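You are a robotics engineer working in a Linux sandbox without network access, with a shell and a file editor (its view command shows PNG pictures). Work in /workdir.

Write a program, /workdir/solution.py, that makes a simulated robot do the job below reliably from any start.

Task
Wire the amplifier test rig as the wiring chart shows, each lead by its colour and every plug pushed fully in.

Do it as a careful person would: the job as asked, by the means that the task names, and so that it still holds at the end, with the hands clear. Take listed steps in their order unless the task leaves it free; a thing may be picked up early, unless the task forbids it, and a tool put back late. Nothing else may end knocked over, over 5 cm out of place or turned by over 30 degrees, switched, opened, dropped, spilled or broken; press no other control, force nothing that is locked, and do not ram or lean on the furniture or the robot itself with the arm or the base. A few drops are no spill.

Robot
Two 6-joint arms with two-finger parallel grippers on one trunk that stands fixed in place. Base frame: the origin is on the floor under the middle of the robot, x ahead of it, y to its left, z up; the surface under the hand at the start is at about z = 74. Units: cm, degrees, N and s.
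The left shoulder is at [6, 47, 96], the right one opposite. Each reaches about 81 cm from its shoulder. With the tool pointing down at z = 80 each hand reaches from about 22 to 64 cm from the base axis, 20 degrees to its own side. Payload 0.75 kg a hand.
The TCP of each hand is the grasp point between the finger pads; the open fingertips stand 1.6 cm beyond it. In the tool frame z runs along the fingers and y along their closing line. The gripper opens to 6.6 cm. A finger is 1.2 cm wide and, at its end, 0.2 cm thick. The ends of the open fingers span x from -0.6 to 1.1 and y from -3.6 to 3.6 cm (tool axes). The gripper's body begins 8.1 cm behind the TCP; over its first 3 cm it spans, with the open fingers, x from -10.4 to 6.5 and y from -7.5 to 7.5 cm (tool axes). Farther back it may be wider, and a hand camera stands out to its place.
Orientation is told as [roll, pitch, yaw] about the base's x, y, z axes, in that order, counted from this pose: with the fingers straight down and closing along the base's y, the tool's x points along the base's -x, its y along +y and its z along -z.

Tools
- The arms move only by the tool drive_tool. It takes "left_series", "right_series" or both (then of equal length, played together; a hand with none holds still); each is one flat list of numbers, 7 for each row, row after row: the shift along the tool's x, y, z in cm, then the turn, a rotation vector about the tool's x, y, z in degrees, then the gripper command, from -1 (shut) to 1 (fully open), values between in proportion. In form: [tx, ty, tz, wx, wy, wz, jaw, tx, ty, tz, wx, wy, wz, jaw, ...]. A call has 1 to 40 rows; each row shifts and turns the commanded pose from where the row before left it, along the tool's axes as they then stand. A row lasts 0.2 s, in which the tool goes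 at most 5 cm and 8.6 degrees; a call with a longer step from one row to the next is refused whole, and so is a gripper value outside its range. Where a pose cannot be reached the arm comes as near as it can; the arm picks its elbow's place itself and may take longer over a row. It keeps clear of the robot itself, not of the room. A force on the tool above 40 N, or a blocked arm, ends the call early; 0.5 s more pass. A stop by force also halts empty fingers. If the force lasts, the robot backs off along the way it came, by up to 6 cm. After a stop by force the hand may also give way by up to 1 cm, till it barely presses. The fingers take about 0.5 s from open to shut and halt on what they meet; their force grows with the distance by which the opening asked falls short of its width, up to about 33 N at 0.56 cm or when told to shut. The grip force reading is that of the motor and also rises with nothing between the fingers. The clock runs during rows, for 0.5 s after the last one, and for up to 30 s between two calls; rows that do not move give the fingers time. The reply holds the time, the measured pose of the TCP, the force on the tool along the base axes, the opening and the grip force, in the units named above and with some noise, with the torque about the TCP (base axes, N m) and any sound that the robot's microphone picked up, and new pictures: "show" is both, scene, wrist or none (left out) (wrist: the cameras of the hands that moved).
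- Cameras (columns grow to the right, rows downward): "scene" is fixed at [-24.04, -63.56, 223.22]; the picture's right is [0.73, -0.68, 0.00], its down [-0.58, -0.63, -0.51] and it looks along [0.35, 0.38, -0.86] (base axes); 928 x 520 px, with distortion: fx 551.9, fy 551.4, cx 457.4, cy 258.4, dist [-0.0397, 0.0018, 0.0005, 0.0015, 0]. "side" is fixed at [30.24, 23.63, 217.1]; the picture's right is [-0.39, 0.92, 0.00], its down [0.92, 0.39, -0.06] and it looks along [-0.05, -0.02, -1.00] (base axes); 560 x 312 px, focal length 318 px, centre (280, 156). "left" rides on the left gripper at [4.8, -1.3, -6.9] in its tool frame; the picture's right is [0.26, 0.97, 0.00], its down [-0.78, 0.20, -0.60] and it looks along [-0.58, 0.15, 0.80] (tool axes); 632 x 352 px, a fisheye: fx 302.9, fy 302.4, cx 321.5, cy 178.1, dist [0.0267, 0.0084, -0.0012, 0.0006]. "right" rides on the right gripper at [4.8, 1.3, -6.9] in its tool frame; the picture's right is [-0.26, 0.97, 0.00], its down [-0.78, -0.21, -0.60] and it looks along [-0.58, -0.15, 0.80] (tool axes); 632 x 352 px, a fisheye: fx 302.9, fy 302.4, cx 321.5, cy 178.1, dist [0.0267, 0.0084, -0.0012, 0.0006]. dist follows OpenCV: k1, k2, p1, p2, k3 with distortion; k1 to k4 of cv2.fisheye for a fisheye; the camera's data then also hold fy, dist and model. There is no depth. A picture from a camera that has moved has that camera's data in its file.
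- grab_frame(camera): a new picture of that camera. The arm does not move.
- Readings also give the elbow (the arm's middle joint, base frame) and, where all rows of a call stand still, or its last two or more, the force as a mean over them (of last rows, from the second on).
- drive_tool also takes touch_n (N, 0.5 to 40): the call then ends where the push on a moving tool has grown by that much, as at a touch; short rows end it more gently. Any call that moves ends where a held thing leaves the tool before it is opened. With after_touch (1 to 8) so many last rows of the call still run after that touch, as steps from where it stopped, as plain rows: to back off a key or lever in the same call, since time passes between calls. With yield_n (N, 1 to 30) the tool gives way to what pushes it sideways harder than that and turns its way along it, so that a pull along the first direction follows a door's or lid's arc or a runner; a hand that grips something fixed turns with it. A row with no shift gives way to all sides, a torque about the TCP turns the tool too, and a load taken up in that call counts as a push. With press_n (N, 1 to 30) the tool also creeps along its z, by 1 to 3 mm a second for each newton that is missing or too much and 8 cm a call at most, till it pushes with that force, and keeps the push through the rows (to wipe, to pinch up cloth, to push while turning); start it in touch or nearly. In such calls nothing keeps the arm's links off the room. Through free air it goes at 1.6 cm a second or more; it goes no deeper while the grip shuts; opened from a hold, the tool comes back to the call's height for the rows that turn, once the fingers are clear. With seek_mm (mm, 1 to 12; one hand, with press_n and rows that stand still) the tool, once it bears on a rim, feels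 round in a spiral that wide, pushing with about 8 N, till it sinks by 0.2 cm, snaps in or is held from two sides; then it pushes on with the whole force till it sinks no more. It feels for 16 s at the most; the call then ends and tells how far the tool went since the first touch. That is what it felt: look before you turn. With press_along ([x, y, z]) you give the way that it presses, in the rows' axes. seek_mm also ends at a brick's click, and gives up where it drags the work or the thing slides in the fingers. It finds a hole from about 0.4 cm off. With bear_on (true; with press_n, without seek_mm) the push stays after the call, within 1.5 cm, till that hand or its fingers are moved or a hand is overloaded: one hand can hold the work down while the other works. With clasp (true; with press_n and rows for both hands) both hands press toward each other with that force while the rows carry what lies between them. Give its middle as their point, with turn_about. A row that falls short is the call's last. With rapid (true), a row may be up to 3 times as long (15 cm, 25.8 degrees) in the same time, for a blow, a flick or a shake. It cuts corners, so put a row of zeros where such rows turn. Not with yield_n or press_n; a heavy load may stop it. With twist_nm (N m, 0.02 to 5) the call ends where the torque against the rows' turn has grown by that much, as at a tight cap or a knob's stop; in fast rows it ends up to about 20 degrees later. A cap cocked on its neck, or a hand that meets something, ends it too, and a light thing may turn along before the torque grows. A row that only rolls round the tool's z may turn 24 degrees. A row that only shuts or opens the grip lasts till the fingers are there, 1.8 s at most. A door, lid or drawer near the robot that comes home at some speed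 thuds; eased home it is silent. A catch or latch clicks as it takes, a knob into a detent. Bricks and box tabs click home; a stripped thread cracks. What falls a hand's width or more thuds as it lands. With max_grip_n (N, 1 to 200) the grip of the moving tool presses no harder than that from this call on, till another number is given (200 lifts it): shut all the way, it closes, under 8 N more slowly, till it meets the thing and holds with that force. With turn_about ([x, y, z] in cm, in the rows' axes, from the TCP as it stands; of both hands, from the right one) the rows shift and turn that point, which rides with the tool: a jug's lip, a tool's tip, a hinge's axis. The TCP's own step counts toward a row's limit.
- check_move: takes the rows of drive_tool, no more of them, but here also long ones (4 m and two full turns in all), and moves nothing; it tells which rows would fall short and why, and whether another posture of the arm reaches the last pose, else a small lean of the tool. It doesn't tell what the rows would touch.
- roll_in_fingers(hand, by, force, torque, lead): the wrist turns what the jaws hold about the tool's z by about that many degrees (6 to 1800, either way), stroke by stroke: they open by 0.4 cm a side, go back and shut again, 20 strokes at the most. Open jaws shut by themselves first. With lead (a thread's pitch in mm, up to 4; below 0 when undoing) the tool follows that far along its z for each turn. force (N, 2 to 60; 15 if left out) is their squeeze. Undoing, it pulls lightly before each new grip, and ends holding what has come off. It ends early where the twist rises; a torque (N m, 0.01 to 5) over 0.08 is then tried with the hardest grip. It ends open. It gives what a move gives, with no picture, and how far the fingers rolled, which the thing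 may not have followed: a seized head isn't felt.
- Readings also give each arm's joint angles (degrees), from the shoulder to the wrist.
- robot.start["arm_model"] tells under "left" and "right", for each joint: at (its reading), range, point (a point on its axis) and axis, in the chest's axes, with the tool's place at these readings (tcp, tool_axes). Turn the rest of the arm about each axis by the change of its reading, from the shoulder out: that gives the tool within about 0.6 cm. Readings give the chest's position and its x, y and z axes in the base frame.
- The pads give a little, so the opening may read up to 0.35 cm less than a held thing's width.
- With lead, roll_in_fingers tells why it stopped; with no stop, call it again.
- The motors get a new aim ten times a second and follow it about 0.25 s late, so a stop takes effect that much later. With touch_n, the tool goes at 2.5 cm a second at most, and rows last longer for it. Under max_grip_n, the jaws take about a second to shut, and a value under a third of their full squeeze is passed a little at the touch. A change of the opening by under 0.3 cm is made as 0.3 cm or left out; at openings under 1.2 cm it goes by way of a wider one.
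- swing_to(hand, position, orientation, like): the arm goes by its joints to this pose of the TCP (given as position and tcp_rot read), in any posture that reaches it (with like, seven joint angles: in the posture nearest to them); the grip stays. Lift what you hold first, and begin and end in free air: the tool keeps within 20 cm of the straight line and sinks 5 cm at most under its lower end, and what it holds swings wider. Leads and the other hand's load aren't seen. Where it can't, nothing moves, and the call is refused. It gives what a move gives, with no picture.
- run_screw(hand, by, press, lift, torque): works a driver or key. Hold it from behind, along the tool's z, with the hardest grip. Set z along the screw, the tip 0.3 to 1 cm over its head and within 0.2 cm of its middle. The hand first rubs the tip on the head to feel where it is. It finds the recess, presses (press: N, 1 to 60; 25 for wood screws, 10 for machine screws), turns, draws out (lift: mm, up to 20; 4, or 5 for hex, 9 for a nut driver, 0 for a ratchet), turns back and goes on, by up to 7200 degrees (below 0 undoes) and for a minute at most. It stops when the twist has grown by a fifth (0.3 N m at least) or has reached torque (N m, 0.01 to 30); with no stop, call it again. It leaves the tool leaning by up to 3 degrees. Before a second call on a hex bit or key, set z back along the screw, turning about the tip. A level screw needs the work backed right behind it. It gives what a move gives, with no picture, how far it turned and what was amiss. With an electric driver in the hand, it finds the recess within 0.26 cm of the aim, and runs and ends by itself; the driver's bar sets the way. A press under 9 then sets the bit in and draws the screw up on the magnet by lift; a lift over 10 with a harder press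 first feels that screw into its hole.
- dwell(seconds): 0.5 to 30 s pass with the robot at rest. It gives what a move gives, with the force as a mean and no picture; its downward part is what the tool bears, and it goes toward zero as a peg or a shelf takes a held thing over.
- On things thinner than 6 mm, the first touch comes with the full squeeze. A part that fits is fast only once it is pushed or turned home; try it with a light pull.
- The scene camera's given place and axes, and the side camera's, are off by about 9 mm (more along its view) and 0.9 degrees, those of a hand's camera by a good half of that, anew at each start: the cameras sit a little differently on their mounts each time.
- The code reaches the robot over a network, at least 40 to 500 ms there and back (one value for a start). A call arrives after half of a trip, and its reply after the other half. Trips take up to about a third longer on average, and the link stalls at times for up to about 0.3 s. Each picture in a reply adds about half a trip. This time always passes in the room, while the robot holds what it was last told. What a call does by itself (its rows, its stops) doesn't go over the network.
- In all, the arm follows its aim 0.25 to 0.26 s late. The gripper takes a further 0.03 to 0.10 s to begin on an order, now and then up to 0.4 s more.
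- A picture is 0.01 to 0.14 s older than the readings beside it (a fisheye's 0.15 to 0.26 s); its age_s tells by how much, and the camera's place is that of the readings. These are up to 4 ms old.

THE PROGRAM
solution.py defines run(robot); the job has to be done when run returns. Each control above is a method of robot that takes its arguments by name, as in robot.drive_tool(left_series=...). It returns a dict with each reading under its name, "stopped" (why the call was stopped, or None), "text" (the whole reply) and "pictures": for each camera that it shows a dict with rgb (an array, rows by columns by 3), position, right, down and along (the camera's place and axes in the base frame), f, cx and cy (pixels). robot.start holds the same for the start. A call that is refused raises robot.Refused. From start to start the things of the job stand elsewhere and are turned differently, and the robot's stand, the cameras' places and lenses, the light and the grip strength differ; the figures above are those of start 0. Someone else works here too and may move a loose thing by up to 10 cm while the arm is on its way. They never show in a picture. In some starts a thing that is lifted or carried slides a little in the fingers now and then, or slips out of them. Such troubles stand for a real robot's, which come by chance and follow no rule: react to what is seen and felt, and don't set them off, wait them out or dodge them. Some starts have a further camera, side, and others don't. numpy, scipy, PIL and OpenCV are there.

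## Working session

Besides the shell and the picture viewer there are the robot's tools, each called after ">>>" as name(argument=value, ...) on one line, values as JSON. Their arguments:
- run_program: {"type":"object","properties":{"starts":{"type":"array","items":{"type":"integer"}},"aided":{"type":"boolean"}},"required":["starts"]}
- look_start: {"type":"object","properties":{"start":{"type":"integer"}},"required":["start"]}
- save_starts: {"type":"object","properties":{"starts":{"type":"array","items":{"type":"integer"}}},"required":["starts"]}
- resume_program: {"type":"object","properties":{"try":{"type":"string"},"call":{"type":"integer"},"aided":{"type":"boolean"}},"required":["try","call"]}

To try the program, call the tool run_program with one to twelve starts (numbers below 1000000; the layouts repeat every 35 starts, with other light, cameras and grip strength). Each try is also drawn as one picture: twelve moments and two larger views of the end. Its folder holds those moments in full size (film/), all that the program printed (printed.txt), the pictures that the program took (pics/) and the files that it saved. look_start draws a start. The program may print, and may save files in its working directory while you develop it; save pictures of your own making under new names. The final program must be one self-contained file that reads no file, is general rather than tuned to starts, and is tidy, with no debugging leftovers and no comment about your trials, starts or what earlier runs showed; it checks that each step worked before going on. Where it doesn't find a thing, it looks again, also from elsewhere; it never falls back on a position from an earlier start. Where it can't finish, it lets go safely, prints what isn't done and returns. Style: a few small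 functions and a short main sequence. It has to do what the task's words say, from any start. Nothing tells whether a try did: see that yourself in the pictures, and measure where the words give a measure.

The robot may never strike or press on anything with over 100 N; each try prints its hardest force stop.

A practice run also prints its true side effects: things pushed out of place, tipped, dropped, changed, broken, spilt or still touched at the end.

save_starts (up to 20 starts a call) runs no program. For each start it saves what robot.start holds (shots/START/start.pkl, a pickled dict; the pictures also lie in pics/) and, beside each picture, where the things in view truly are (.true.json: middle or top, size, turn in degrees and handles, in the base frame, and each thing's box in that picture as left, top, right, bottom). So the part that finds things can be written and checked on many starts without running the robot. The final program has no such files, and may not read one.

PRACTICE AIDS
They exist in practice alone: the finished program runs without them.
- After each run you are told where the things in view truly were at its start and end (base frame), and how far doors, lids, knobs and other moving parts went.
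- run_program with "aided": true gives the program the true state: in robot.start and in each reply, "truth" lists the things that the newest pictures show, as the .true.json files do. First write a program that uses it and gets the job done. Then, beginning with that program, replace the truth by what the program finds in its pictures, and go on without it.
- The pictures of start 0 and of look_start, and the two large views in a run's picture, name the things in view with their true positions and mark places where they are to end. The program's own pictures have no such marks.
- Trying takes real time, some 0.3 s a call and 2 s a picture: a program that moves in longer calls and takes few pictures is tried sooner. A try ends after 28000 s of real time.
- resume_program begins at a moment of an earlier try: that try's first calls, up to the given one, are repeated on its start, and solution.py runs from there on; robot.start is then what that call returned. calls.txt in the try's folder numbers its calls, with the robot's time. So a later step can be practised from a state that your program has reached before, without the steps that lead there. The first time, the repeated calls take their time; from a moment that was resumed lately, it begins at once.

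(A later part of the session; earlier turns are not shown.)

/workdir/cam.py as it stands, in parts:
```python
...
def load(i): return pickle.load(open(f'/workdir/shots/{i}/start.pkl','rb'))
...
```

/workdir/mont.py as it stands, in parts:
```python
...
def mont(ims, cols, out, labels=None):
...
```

View /workdir/runs/053_start136/film.png

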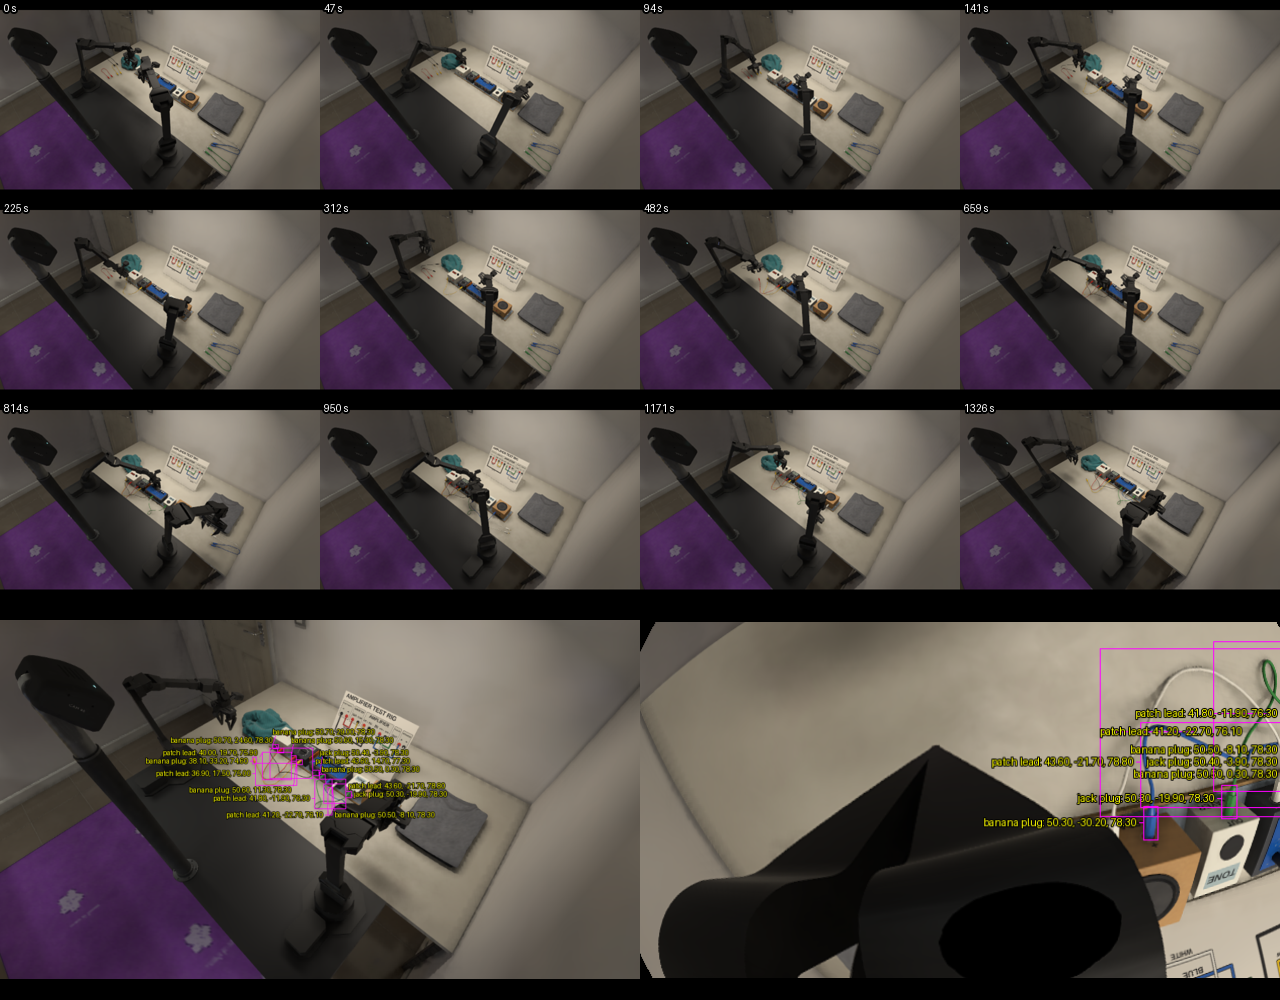

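View /workdir/runs/053_start138/film.png

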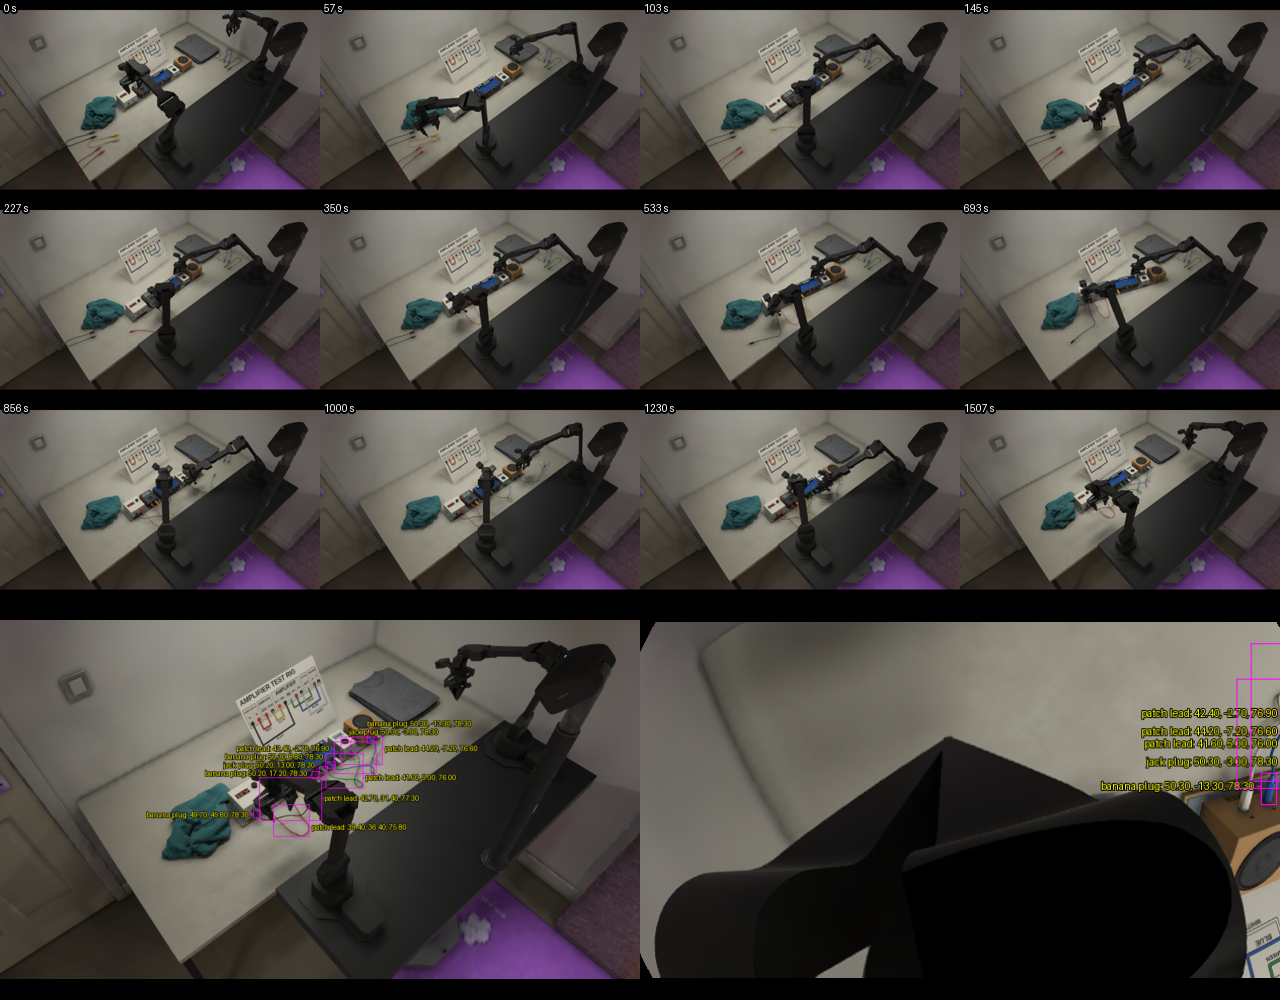

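```bash
cd /workdir; echo ------; cat replay.py; echo ------; cat dev.py; echo -----; head -c 2500 runs/053_start136/calls.txt; nproc
```

```text
------
"""replay.py FOLDER [CALL]: run src offline against a log -> /tmp/rp/notes.txt"""
import sys,glob,os
os.makedirs('/tmp/rp',exist_ok=True)
exec(''.join(open(f).read() for f in sorted(glob.glob('/workdir/src/*.py')))+open('/workdir/dev.py').read())
REPLAY=('/workdir/runs/'+sys.argv[1],int(sys.argv[2]) if len(sys.argv)>2 else 10**6)
run(None,'/tmp/rp')
------


# ======================= development harness
import pickle, os, traceback, time as _time
DEG = np.array([1, 1, 1, 57.3, 57.3, 57.3])
np.set_printoptions(precision=2, suppress=True, linewidth=250)
HITCHES = [0]
def _hitch(self, text):
    Exception.__init__(self, text); HITCHES[0] += REC.n >= len(REC.old)
    note('HITCH', text, '@', '>'.join(f.name for f in traceback.extract_stack()[-6:-1] if f.name not in ('run', '<module>')))
Hitch.__init__ = _hitch
class Rec:
    def __init__(s, robot, replay=None, upto=0, out='.'):
        s.r = robot; s.t0 = _time.time(); s.n = 0; s.old = []; s.f = open(out + '/log.pkl', 'wb'); s.notes = open(out + '/notes.txt', 'w'); s.times = open(out + '/times.txt', 'w'); s.Refused = getattr(robot, 'Refused', ValueError)
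        if replay:
            with open(replay + '/log.pkl', 'rb') as f:
                try:
                    while len(s.old) <= upto: s.old.append(pickle.load(f))
                except EOFError: pass
        s.start = s.last = s.old[0][2] if s.old else robot.start; s.truth = []; s.dump('start', {}, s.start)
    def dump(s, name, kw, res): pickle.dump((name, kw, res), s.f); s.f.flush()
    def __getattr__(s, name):
        def call(**kw):
            s.n += 1
            if s.n < len(s.old):
                res = s.old[s.n][2]; s.old[s.n - 1] = None
                o = s.old[s.n][1]
                if any(k not in o or np.shape(o[k]) != np.shape(kw[k]) or (np.ndim(kw[k]) and np.abs(np.subtract(o[k], kw[k])).max() > .05) for k in kw): note('REPLAY DIFFERS')
            elif s.r is None or s.last.get('time', 0) > LIMIT[0] or HITCHES[0] > LIMIT[1] or _time.time() - s.t0 > 8400: raise SystemExit
            else:
                t0 = _time.time(); res = getattr(s.r, name)(**kw)
                print(s.n, round(_time.time() - t0, 1), round(res.get('time', s.last.get('time', 0)) - s.last.get('time', 0), 1), len(res.get('pictures', {})), file=s.times, flush=True)
            s.dump(name, kw, res); s.last = res if 'left_position' in res else s.last
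            if res.get('pictures'): s.truth = res.get('truth', [])
            if res.get('stopped'): note('STOPPED', res['stopped'][:150])
            ex = [l for l in res.get('text', '').split('\n') if l and not l.startswith(('left_', 'right_', 'chest', 'time', 'stopped', 'left joints', 'right joints', 'every row', 'stops so far', 'left hand would', 'right hand would'))]
            if ex: note('TEXT', ' | '.join(ex)[:200])
            return res
        return call
def note(*a):
    f = lambda v: f'{v:.2f}' if isinstance(v, (float, np.floating)) else str(v)
    print(REC.n, f"t{REC.last.get('time', 0):.0f}", *map(f, a), file=REC.notes, flush=True)
def truth(T):
    c = placed(T, (1.75, 0, 0)); ts = [t for t in REC.last.get('truth', []) if 'plug' in t['name']]
    if not ts: return ''
    t = min(ts, key=lambda t: norm(t['centre'] - c))
    return f"TRUE d{placed(inv(T), t['centre']) - (1.75, 0, 0)} yaw{wrapped(t['yaw'] + 90 - heading(T)):.0f} tilt{t['tilt']}"
def things(what=''):
    r = REC.grab_frame(camera='scene'); T = r.get('truth', [])
    return 'THINGS ' + ' '.join(f"{t['name'].split()[0][0]}{tuple(np.round(t['centre']).astype(int).tolist())}".replace(' ', '') for t in T if what in t['name'])
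def layout():
    P = [pickle.load(open(f'/workdir/shots/{n}/start.pkl', 'rb'))['left_position'] for n in range(35)] if os.path.exists('/workdir/shots') else None
    return int(np.argmin(norm(np.subtract(P, REC.start['left_position']), axis=1)))
def force(arm): return np.array(REC.last.get(arm.side + '_mean force', REC.last[arm.side + '_ft_force']))
_run = run
def run(robot, out='.'):
    global REC
    REC = Rec(robot, *REPLAY, out=out); t0 = _time.time()
    try: _run(REC)
    except SystemExit: pass
    except Exception: print(traceback.format_exc()[-900:])
    print('calls', REC.n, 'sim', REC.last.get('time'), 'real', round(_time.time() - t0))
-----
1 0.9 s swing_to
2 2.0 s swing_to
3 5.0 s drive_tool
4 8.6 s drive_tool
5 18.2 s drive_tool
6 23.0 s drive_tool
7 26.8 s drive_tool
8 31.2 s drive_tool
9 35.5 s drive_tool
10 39.5 s drive_tool
11 42.0 s drive_tool
12 44.6 s drive_tool
13 46.0 s drive_tool
14 47.2 s drive_tool
15 49.5 s drive_tool
16 50.9 s drive_tool
17 53.1 s drive_tool
18 55.1 s drive_tool
19 57.1 s drive_tool
20 58.5 s drive_tool
21 59.9 s drive_tool
22 62.3 s drive_tool
23 65.5 s drive_tool
24 68.4 s drive_tool
25 70.1 s drive_tool
26 71.7 s drive_tool
27 73.7 s drive_tool
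28 75.1 s drive_tool
29 77.3 s drive_tool
30 79.6 s drive_tool
31 82.6 s drive_tool
32 85.2 s drive_tool
33 86.8 s drive_tool
34 88.5 s drive_tool
35 90.2 s drive_tool
36 91.4 s drive_tool
37 92.8 s drive_tool
38 94.0 s drive_tool
39 95.9 s drive_tool
40 97.5 s drive_tool
41 99.0 s drive_tool
42 102.2 s drive_tool
43 103.8 s drive_tool
44 107.5 s drive_tool
45 111.1 s drive_tool
46 113.1 s drive_tool
47 114.9 s drive_tool
48 116.6 s drive_tool
49 118.0 s drive_tool
50 119.4 s drive_tool
51 121.1 s drive_tool
52 122.9 s drive_tool
53 124.1 s drive_tool
54 126.2 s drive_tool
55 128.2 s drive_tool
56 130.0 s drive_tool
57 131.7 s drive_tool
58 133.5 s drive_tool
59 135.1 s drive_tool
60 137.1 s drive_tool
61 139.1 s drive_tool
62 141.0 s drive_tool
63 142.8 s drive_tool
64 144.4 s drive_tool
65 146.6 s drive_tool
66 148.3 s drive_tool
67 149.7 s drive_tool
68 151.8 s drive_tool
69 154.0 s drive_tool
70 156.8 s drive_tool
71 159.0 s drive_tool
72 162.6 s drive_tool
73 164.9 s drive_tool
74 169.2 s drive_tool
75 171.3 s drive_tool
76 173.9 s drive_tool
77 177.3 s drive_tool
78 179.3 s drive_tool
79 180.8 s drive_tool
80 182.6 s drive_tool
81 184.3 s drive_tool
82 186.5 s drive_tool
83 188.1 s drive_tool
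84 189.5 s drive_tool
85 191.6 s drive_tool
86 193.8 s drive_tool
87 196.7 s drive_tool
88 198.9 s drive_tool
89 202.5 s drive_tool
90 204.8 s drive_tool
91 209.0 s drive_tool
92 211.2 s drive_tool
93 213.7 s drive_tool
94 216.9 s drive_tool
95 219.0 s drive_tool
96 220.5 s drive_tool
97 221.7 s drive_tool
98 223.5 s drive_tool
99 225.3 s drive_tool
100 226.9 s drive_tool
101 229.4 s drive_tool
102 231.6 s drive_tool
103 233.8 s drive_tool
104 236.0 s drive_tool
105 238.2 s drive_tool
106 240.5 s drive_tool
107 242.1 s drive_tool
108 243.6 s drive_tool
109 245.8 s drive_tool
110 248.6 s drive_tool
111 251.2 s drive_tool
112 254.0 s drive_tool
113 256.8 s drive_tool
114 258.3 s drive_tool
115 259.5 s drive_tool
116 261.8 s 2
```

```bash
cd /workdir && cat src/60_leads.py | grep -n "note(" ; grep -n "note(" src/*.py | grep -v 60_leads; cat mont.py; cat lg.py; ls runs/053_start136/pics | head -20; cat runs/053_start136/pics/*_left.json | head -c 900
```

```text
50:    note('next', colours[0], [plug.under for plug in plugs])
94:        note('close', plug.colour, grip, where[:3, 3], heading(where), 'moved', difference(where, last) * DEG, truth(where))
116:    note('take', arm.opening, 'table', table, 'held-plug', difference(held, plug) * DEG, truth(held))
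122:    note('lifted', arm.opening, truth(arm.tool @ inv(arm.grip)))
159:    note('haul', across.max(), across.argmax() * PIXEL - 8, x, y)
213:    note('present', off, 'lean', np.degrees(np.arcsin(arm.grip[0, 2])), np.degrees(np.arcsin(seen[0, 2])), truth(arm.tool @ inv(arm.grip)))
224:    note('depth', felt, seen, arm.snapped, np.degrees(arm.joints[2]), bench.rig[:2, 3], heading(bench.rig), truth(arm.tool @ inv(arm.grip)))
233:        note('lined', difference(arm.tool, goal) * DEG)
248:                note('press', push, arm.snapped, (arm.tool[:3, 3] - start), 'F' + 'w' * bool(aside or up), force(arm).round(), force(arm.other).round(), placed(inv(bench.rig), arm.other.tool[:3, 3]))
258:            note('before', socket, y, z, placed(inv(rig), (arm.tool @ inv(arm.grip))[:3, 3]) - (0, SOCKETS[socket], SOCKET_Z), truth(arm.tool @ inv(arm.grip)))
280:    note('behind', way[-1], arm.opening, placed(inv(rig), (arm.tool @ inv(arm.grip))[:3, 3]) - (shoulder, SOCKETS[socket], SOCKET_Z), bench.rig[:2, 3], heading(bench.rig))
319:    note('after', socket, bench.rig[:3, 3], heading(bench.rig), truth(bench.rig @ pose((HOME, SOCKETS[socket], SOCKET_Z))))
328:            note('=====', colour, socket, len(choice), plug.pose[:3, 3], heading(plug.pose), truth(plug.pose))
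src/30_plugs.py:149:            note('cand', colour, plug[:2, 3], heading(plug), 'score', score, body, tip, crowded, shown)
src/40_arms.py:130:                note('reset', self.side, np.degrees(self.joints - self.command))
src/40_arms.py:140:        note('bear', self.side[0], np.round(force), self.tool[:3, 3], 'F', globals()['force'](self).round())
src/40_arms.py:177:                note('adrift', arm.side, arm.braced, arm.force)
src/40_arms.py:192:        note('move', arm.side[0], arm.coordinates(arm.joints + arm.offsets).round(1), 'err', difference(arm.tool, goals[arm]) * DEG, 'w', arm.opening, 'F', force(arm).round(), 'lag', np.degrees(arm.joints - arm.command).round(1), 'v', speed, 'P' * (arm in pushes))
src/50_rig.py:33:            note('mount', arm.side, share(fits[arm][-1]), arm.mount[:3, 3])
src/50_rig.py:41:    note('rigfit', span, fit.score, share(fit), difference(view.camera @ fit.to_camera, guess) * DEG)
src/50_rig.py:62:    note('calib', bench.rig[:3, 3], heading(bench.rig), *(np.degrees(a.offsets) for a in bench.arms), 'cost', norm(misfit(np.r_[bench.rig[:3, 3], heading(bench.rig), *(arm.offsets / OFFSET_SPREAD for arm in bench.arms)])) ** 2)
src/50_rig.py:163:    note('shoved', *(force(arm).round() for arm in arms))
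src/50_rig.py:176:        note('slide miss', ends - wanted, bench.rig[1, 3])
src/50_rig.py:218:    note('brace', lever, placed(inv(bench.rig), arm.tool[:3, 3]) - placed(inv(bench.rig), hook[:3, 3]), force(arm).round(), np.degrees(arm.joints[2:5]).round(), arm.braced)
import cv2, numpy as np, sys
def mont(ims, cols, out, labels=None):
    h=max(i.shape[0] for i in ims); w=max(i.shape[1] for i in ims)
    rows=(len(ims)+cols-1)//cols
    M=np.zeros((rows*h,cols*w,3),np.uint8)
    for k,i in enumerate(ims):
        if i.ndim==2: i=cv2.cvtColor(i,cv2.COLOR_GRAY2BGR)
        r,c=divmod(k,cols); M[r*h:r*h+i.shape[0],c*w:c*w+i.shape[1]]=i
        if labels: cv2.putText(M,str(labels[k]),(c*w+4,r*h+16),0,0.5,(0,255,255),1)
    cv2.imwrite(out,M)
import pickle, glob, numpy as np, cv2
def log(run):
    d=glob.glob(f'/workdir/runs/{run:03d}_*')[0] if isinstance(run,int) else run
    out=[]
    with open(d+'/log.pkl','rb') as f:
        while True:
            try: out.append(pickle.load(f))
            except EOFError: break
    return out
000_left.json
000_left.png
000_right.json
000_right.png
000_scene.json
000_scene.png
000_side.json
000_side.png
003_left.json
003_left.png
003_right.json
003_right.png
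004_left.json
004_left.png
004_right.json
004_right.png
006_left.json
006_left.png
006_right.json
006_right.png
{"position": [32.36, 18.04, 107.42], "right": [-0.2564, 0.9666, 0.0088], "down": [0.78, 0.2014, 0.5924], "along": [0.5708, 0.1587, -0.8056], "f": 302.9, "cx": 321.5, "cy": 178.1, "fy": 302.4, "dist": [0.0267, 0.0084, -0.0012, 0.0006], "model": "fisheye", "age_s": 0.222}{"position": [22.78, 40.73, 104.93], "right": [-0.259, 0.9658, 0.0142], "down": [0.8247, 0.2135, 0.5237], "along": [0.5027, 0.1473, -0.8518], "f": 302.9, "cx": 321.5, "cy": 178.1, "fy": 302.4, "dist": [0.0267, 0.0084, -0.0012, 0.0006], "model": "fisheye", "age_s": 0.202}{"position": [31.6, 20.75, 102.14], "right": [-0.2473, 0.9676, -0.0515], "down": [0.6014, 0.1949, 0.7748], "along": [0.7598, 0.1606, -0.6301], "f": 302.9, "cx": 321.5, "cy": 178.1, "fy": 302.4, "dist": [0.0267, 0.0084, -0.0012, 0.0006], "model": "fisheye", "age_s": 0.212}{"position": [37.18, 19.16, 98.83], "right": [-0.818, 0.5735, -0.0459], "down": [0.4039
```

```bash
cd /workdir && cat > pv2.py <<'E'
import sys,glob,json,cv2,numpy as np
from mont import mont
d='runs/'+sys.argv[1]; side=sys.argv[2]; a,b=int(sys.argv[3]),int(sys.argv[4]); out=sys.argv[5] if len(sys.argv)>5 else 'v/a.png'; sc=float(sys.argv[6]) if len(sys.argv)>6 else .62
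T={int(l.split()[0]):l.split()[1] for l in open(d+'/calls.txt')}
ims=[];lab=[]
for f in sorted(glob.glob(f'{d}/pics/*_{side}.png'),key=lambda f:int(f.split('/')[-1].split('_')[0])):
    n=int(f.split('/')[-1].split('_')[0])
    if a<=n<=b:
        p=json.load(open(f[:-4]+'.json'))['position']
        im=cv2.imread(f)[::-1,::-1]
        ims.append(cv2.resize(np.clip((im/255.)**.8*255,0,255).astype(np.uint8),None,fx=sc,fy=sc,interpolation=cv2.INTER_AREA)); lab.append(f'{n} t{T.get(n)} {np.round(p,1).tolist()}')
print(len(ims)); mont(ims,int(2.5/sc),out,lab)
E
ls runs/053_start136/pics | grep left.png | tr '\n' ' '; echo; awk '{printf "%s:%s%s ", $1,$2,($4=="drive_tool"?"":"("$4")")}' runs/053_start136/calls.txt | cut -c1-4500; python pv2.py 053_start136 left 10 125
```

```text
000_left.png 003_left.png 004_left.png 006_left.png 008_left.png 009_left.png 011_left.png 012_left.png 014_left.png 030_left.png 038_left.png 039_left.png 041_left.png 045_left.png 060_left.png 070_left.png 076_left.png 087_left.png 089_left.png 090_left.png 091_left.png 092_left.png 094_left.png 095_left.png 096_left.png 098_left.png 100_left.png 108_left.png 110_left.png 111_left.png 112_left.png 113_left.png 114_left.png 116_left.png 117_left.png 118_left.png 138_left.png 139_left.png 140_left.png 154_left.png 162_left.png 163_left.png 164_left.png 165_left.png 167_left.png 168_left.png 169_left.png 170_left.png 171_left.png 174_left.png 181_left.png 182_left.png 184_left.png 185_left.png 186_left.png 187_left.png 188_left.png 189_left.png 191_left.png 193_left.png 201_left.png 202_left.png 203_left.png 204_left.png 205_left.png 206_left.png 207_left.png 208_left.png 210_left.png 212_left.png 213_left.png 221_left.png 225_left.png 239_left.png 250_left.png 256_left.png 260_left.png 263_left.png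 274_left.png 283_left.png 291_left.png 292_left.png 294_left.png 297_left.png 308_left.png 317_left.png 323_left.png 333_left.png 335_left.png 347_left.png 355_left.png 362_left.png 598_left.png 631_left.png 660_left.png 719_left.png 
1:0.9(swing_to) 2:2.0(swing_to) 3:5.0 4:8.6 5:18.2 6:23.0 7:26.8 8:31.2 9:35.5 10:39.5 11:42.0 12:44.6 13:46.0 14:47.2 15:49.5 16:50.9 17:53.1 18:55.1 19:57.1 20:58.5 21:59.9 22:62.3 23:65.5 24:68.4 25:70.1 26:71.7 27:73.7 28:75.1 29:77.3 30:79.6 31:82.6 32:85.2 33:86.8 34:88.5 35:90.2 36:91.4 37:92.8 38:94.0 39:95.9 40:97.5 41:99.0 42:102.2 43:103.8 44:107.5 45:111.1 46:113.1 47:114.9 48:116.6 49:118.0 50:119.4 51:121.1 52:122.9 53:124.1 54:126.2 55:128.2 56:130.0 57:131.7 58:133.5 59:135.1 60:137.1 61:139.1 62:141.0 63:142.8 64:144.4 65:146.6 66:148.3 67:149.7 68:151.8 69:154.0 70:156.8 71:159.0 72:162.6 73:164.9 74:169.2 75:171.3 76:173.9 77:177.3 78:179.3 79:180.8 80:182.6 81:184.3 82:186.5 83:188.1 84:189.5 85:191.6 86:193.8 87:196.7 88:198.9 89:202.5 90:204.8 91:209.0 92:211.2 93:213.7 94:216.9 95:219.0 96:220.5 97:221.7 98:223.5 99:225.3 100:226.9 101:229.4 102:231.6 103:233.8 104:236.0 105:238.2 106:240.5 107:242.1 108:243.6 109:245.8 110:248.6 111:251.2 112:254.0 113:256.8 114:258.3 115:259.5 116:261.8 117:263.2 118:265.5 119:267.7 120:269.7 121:271.2 122:272.6 123:275.1 124:277.1 125:279.6 126:281.2 127:282.8 128:285.0 129:286.7 130:288.1 131:290.1 132:292.3 133:295.2 134:297.4 135:301.0 136:303.2 137:307.4 138:309.6 139:312.3 140:315.6 141:317.9 142:319.3 143:321.1 144:322.8 145:325.0 146:326.6 147:328.0 148:330.1 149:332.3 150:335.2 151:337.5 152:341.2 153:343.4 154:347.6 155:349.8 156:352.4 157:355.8 158:357.9 159:359.4 160:361.2 161:362.9 162:365.1 163:366.7 164:368.1 165:370.2 166:372.4 167:375.3 168:377.5 169:381.1 170:383.4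 171:387.6 172:389.8 173:392.4 174:395.8 175:399.2 176:400.9 177:402.3 178:403.9 179:405.5 180:407.5 181:409.3 182:410.8 183:411.6(check_move) 184:414.3 185:416.7 186:418.3 187:420.0 188:421.4 189:422.9 190:424.1 191:425.4 192:426.4 193:428.1 194:429.7 195:431.3 196:434.5 197:436.1 198:439.7 199:443.4 200:445.4 201:447.2 202:448.6 203:450.0 204:451.7 205:453.3 206:455.3 207:457.1 208:458.9 209:460.2 210:462.3 211:463.9 212:466.0 213:467.8 214:469.4 215:471.3 216:472.7(swing_to) 217:474.7 218:476.5 219:478.0 220:481.7 221:483.4 222:485.0 223:486.4 224:487.6 225:489.3 226:490.5 227:492.3 228:493.9 229:495.3 230:497.5 231:499.7 232:501.6 233:503.6 234:505.6 235:507.3 236:508.7 237:510.3 238:511.9 239:513.5 240:514.8 241:516.7 242:518.3 243:519.8 244:521.2 245:523.2 246:525.1 247:526.7 248:528.7 249:531.9 250:533.7 251:535.2 252:539.4 253:541.0 254:542.7 255:544.1 256:545.6 257:546.8 258:548.6 259:550.2 260:551.7 261:554.9 262:556.1 263:559.8 264:563.4 265:565.5 266:567.4 267:569.0 268:570.4 269:572.0 270:573.7 271:575.3 272:576.6 273:578.6 274:580.3 275:582.1 276:583.7 277:585.3 278:587.4 279:589.9 280:592.2 281:593.2(swing_to) 282:595.2 283:597.1 284:598.7 285:600.9 286:602.6 287:604.0 288:607.9 289:609.5 290:611.2 291:612.8 292:614.3 293:615.7 294:617.5 295:619.1 296:620.5 297:622.7 298:625.4 299:627.8 300:629.6 301:631.6 302:633.6 303:635.1 304:636.5 305:638.1 306:639.9 307:642.0 308:643.1 309:645.3 310:647.1 311:648.7 312:651.5 313:653.4 314:655.0 315:656.6 316:659.1 317:661.7 318:664.1 319:665.7 320:667.6 321:669.2 322:670.9 323:673.3 324:675.1 325:676.5 326:677.3(check_move) 327:681.4 328:683.0 329:684.7 330:686.1 331:687.5 332:689.0 333:690.8 334:692.4 335:693.9 336:697.1 337:698.9 338:702.5 339:706.1 340:708.1 341:709.9 342:711.5 343:712.9 344:714.5 345:716.2 346:717.8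 347:719.0 348:721.2 349:722.8 350:724.6 351:726.5 352:728.1 353:729.9 354:732.6 355:734.9 356:736.7 357:738.5 358:740.2 359:742.6 360:744.4 361:745.8 362:746.5(check_move) 363:749.7 364:751.4 365:753.1 366:754.5 367:755.9 368:757.1 369:759.0 370:760.6 371:762.0 372:764.2 373:767.2 374:769.1 375:771.1 376:772.9 377:774.3 378:775.8 379:777.4 380:779.0 381:780.8 382:782.1 383:784.3 384:785.9 385:788.5 386:790.1 387:791.7 388:793.5 389:798.0 390:799.6 391:802.0 392:803.2 393:805.0 394:806.6 395:809.0 396:810.8 397:812.6 398:814.1 399:817.3 400:819.9 401:821.6 402:823.2 403:824.8 404:826.0 405:827.4 406:829.2 407:830.9 408:832.3 409:835.8 410:837.2 411:840.8 412:844.7 413:846.8 414:848.8 415:850.4 416:851.8 417:853.3 418:855.3 419:856.9 420:858.5 421:860.1 422:861.7 423:863.1 424:864.4 425:866.3 426:867.9 427:869.4 428:870.9 429:872.3 430:874.1 431:875.9 432:877.6 433:879.6 434:882.2 435:883.6 436:886.4 437:888.0 438:889.7 439:891.3 440:892.5 441:894.0 442:895.4 443:897.2 444:898.8 445:900.3 446:902.1 447:905.8 448:907.6 449:909.6 450:911.4 451:913.0 452:914.4 453:915.9 454:917.5 455:919.1 456:920.4 457:923.2 458:924
30
```

View /workdir/v/a.png

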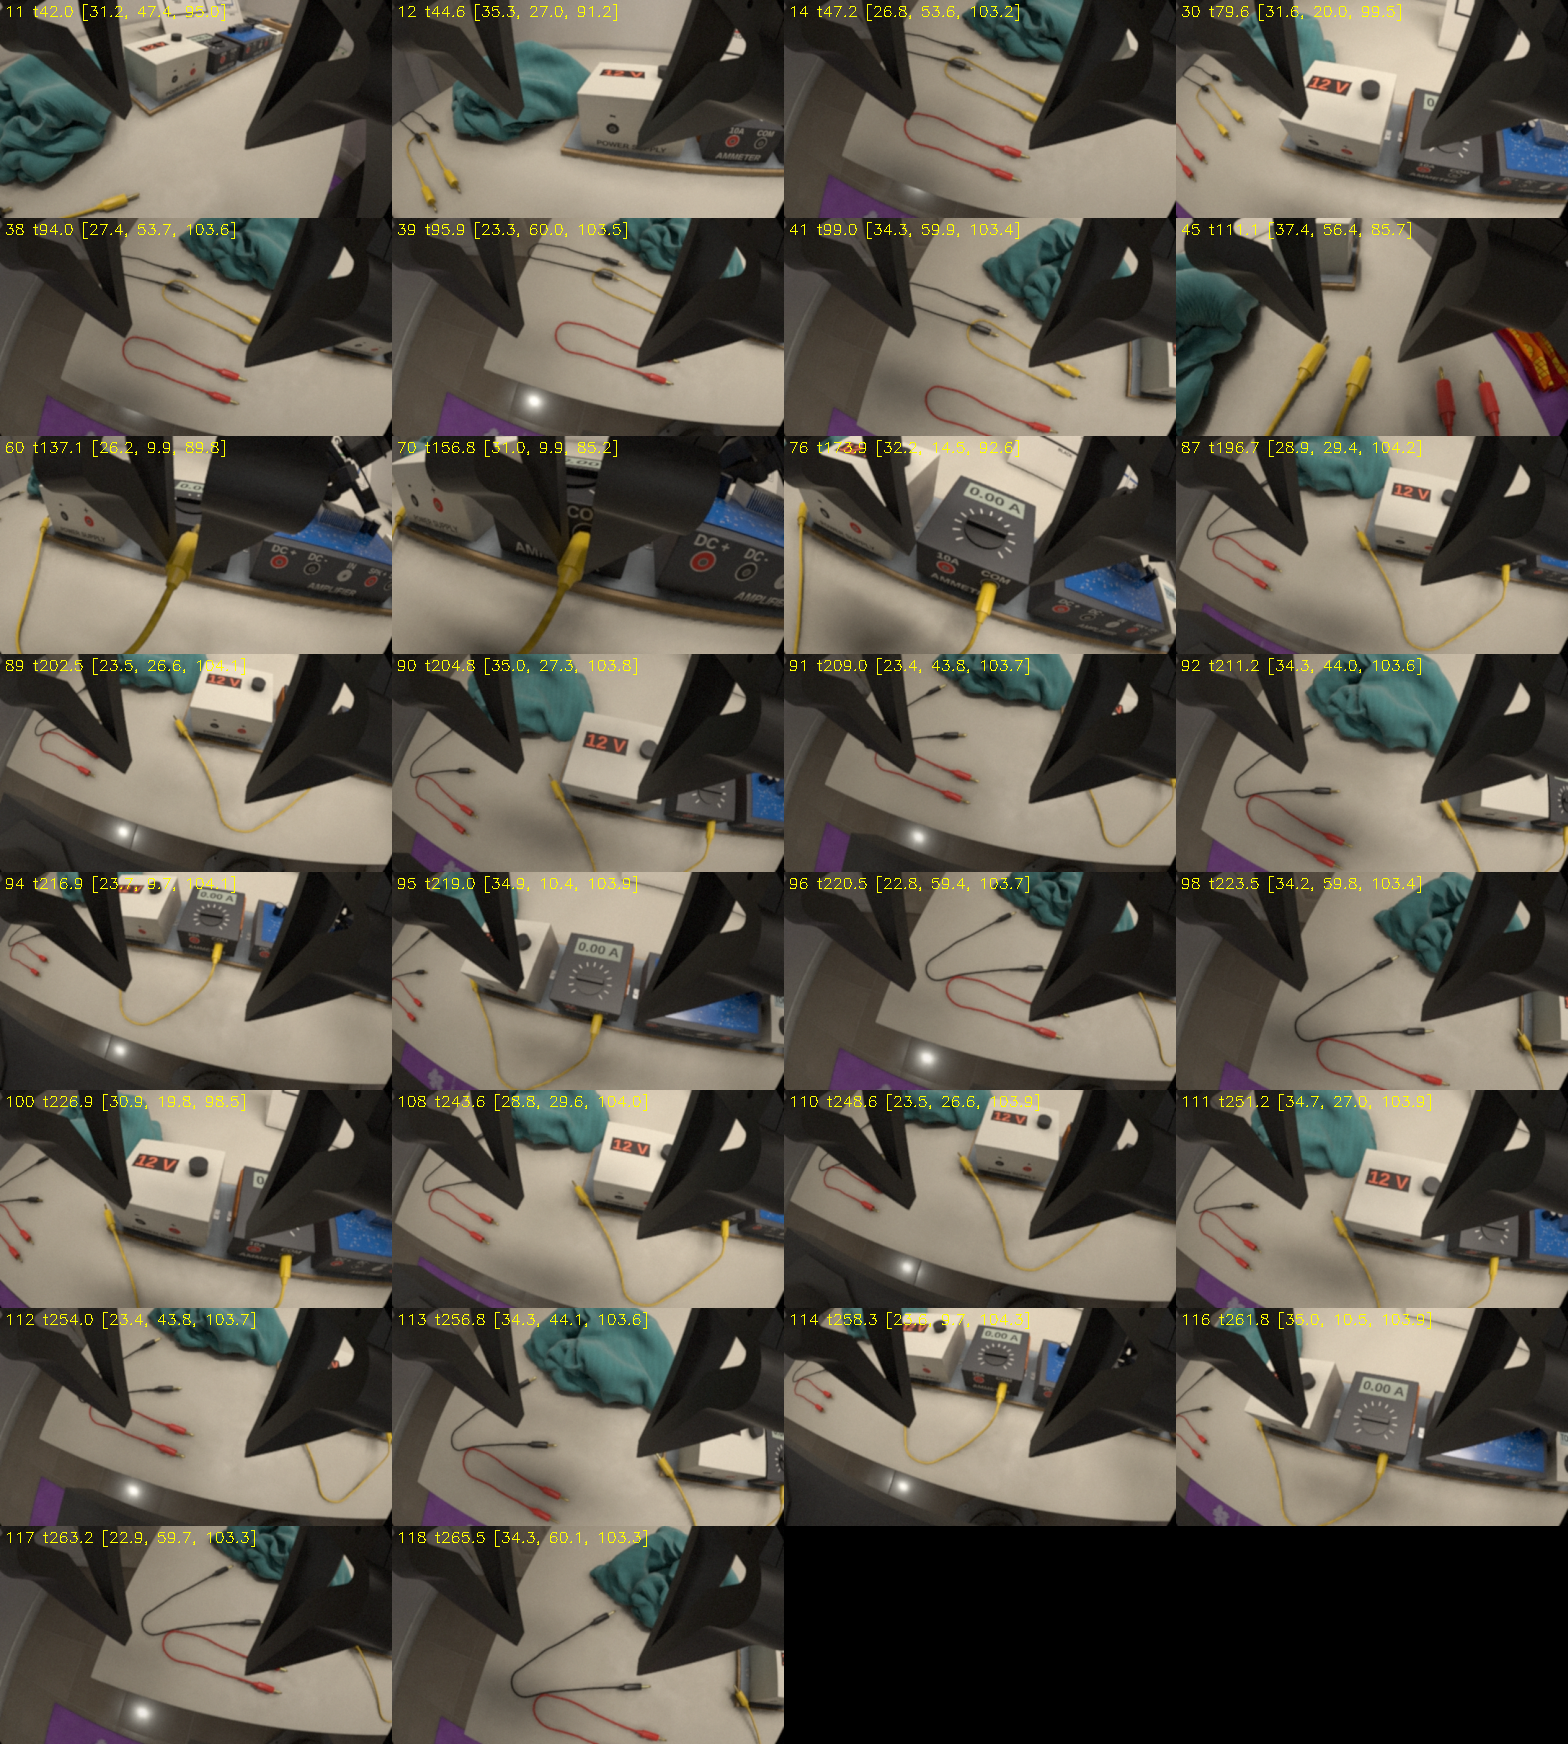

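```bash
cd /workdir && python pv2.py 053_start136 left 125 225 v/a.png .5; ls runs/053_start138/pics | grep left.png | tr '\n' ' '; awk '$2>470 && $2<900 {printf "%s:%s%s ", $1,$2,($4=="drive_tool"?"":"("$4")")}' runs/053_start138/calls.txt | cut -c1-4500
```

```text
37
000_left.png 003_left.png 004_left.png 006_left.png 008_left.png 009_left.png 011_left.png 012_left.png 014_left.png 029_left.png 040_left.png 045_left.png 059_left.png 069_left.png 072_left.png 081_left.png 089_left.png 091_left.png 094_left.png 105_left.png 115_left.png 122_left.png 123_left.png 125_left.png 128_left.png 141_left.png 150_left.png 152_left.png 154_left.png 163_left.png 170_left.png 172_left.png 174_left.png 185_left.png 194_left.png 204_left.png 206_left.png 219_left.png 233_left.png 236_left.png 249_left.png 250_left.png 263_left.png 273_left.png 276_left.png 288_left.png 296_left.png 305_left.png 307_left.png 322_left.png 337_left.png 339_left.png 354_left.png 368_left.png 370_left.png 386_left.png 400_left.png 402_left.png 416_left.png 430_left.png 432_left.png 447_left.png 462_left.png 464_left.png 479_left.png 489_left.png 494_left.png 507_left.png 529_left.png 530_left.png 533_left.png 543_left.png 551_left.png 556_left.png 997_left.png 284:470.8 285:472.6 286:473.9 287:475.3 288:476.5 289:477.8 290:479.2 291:480.6 292:482.7 293:483.7 294:485.0 295:486.0 296:487.8 297:489.8 298:491.0 299:492.1 300:493.7 301:495.6 302:497.0 303:498.4 304:499.7 305:501.1 306:502.5 307:503.9 308:506.0 309:507.0 310:508.8 311:510.4 312:511.9 313:513.1 314:514.7 315:516.4 316:517.8 317:519.0 318:520.1 319:521.5 320:522.8 321:524.2 322:526.4 323:527.3 324:528.7 325:529.6 326:531.5 327:533.4 328:534.8 329:535.8 330:537.3 331:539.3 332:540.6 333:542.0 334:543.4 335:544.7 336:546.1 337:547.5 338:548.8 339:550.8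 340:551.8 341:553.3 342:554.9 343:556.6 344:557.9 345:559.4 346:561.4 347:562.8 348:564.1 349:565.5 350:566.9 351:568.2 352:570.6 353:571.6 354:572.9 355:573.9 356:575.7 357:577.6 358:578.8 359:580.0 360:581.7 361:583.6 362:585.0 363:586.4 364:587.7 365:589.1 366:590.4 367:592.8 368:593.8 369:596.0 370:597.8 371:599.6 372:600.8 373:602.3 374:604.3 375:605.6 376:607.0 377:608.4 378:609.7 379:611.1 380:612.5 381:614.8 382:615.8 383:617.0 384:618.0 385:619.7 386:621.7 387:623.0 388:624.2 389:626.1 390:628.0 391:629.4 392:630.8 393:632.1 394:633.5 395:634.9 396:636.2 397:638.6 398:639.6 399:641.4 400:642.9 401:644.7 402:645.9 403:647.4 404:649.4 405:650.8 406:652.1 407:653.3 408:654.7 409:656.0 410:657.6 411:659.9 412:660.9 413:662.3 414:663.2 415:664.8 416:666.8 417:668.1 418:669.1 419:670.7 420:672.6 421:673.9 422:675.3 423:676.7 424:678.0 425:679.4 426:680.8 427:682.1 428:684.3 429:685.2 430:687.1 431:688.9 432:690.6 433:691.8 434:693.4 435:694.5 436:695.9 437:697.3 438:699.0 439:700.5 440:702.2 441:703.0(swing_to) 442:703.8(swing_to) 443:705.6 444:709.2 445:711.8 446:712.9 447:713.9 448:715.9 449:717.0 450:719.0 451:721.0 452:722.7 453:724.5 454:725.9 455:727.0 456:729.2 457:730.9 458:730.9(check_move) 459:733.1 460:734.1 461:735.0 462:736.8 463:739.0 464:741.0 465:742.9 466:744.9 467:746.9 468:748.2 469:749.4 470:751.3 471:754.1 472:756.1 473:757.6 474:759.0 475:760.9 476:762.5 477:763.7 478:766.1 479:769.6 480:771.0 481:772.3 482:773.4 483:774.4 484:775.8 485:777.3 486:778.7 487:779.9 488:781.8 489:785.4 490:787.0 491:788.6 492:790.2 493:791.6 494:792.7 495:794.1 496:795.5 497:796.9 498:797.8 499:799.7 500:801.3 501:803.2 502:804.6 503:806.2 504:808.5 505:812.1 506:813.4 507:814.3 508:815.9 509:817.3 510:818.8 511:820.6 512:822.1 513:823.3 514:823.7(check_move) 515:827.5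 516:828.8 517:830.2 518:831.3 519:832.5 520:833.7 521:834.6 522:836.2 523:837.6 524:838.8 525:841.7 526:843.5 527:846.9 528:850.2 529:851.8 530:853.4 531:854.8 532:855.9 533:857.3 534:858.6 535:860.4 536:861.4 537:863.4 538:864.9 539:867.5 540:869.1 541:870.4 542:872.0 543:873.4 544:875.1 545:876.9 546:878.9 547:880.5 548:882.0 549:883.6 550:884.9 551:886.1 552:886.5(check_move) 553:889.6 554:891.0 555:892.3 556:893.5 557:894.6 558:895.8 559:897.4 560:898.8 561:899.9 
```

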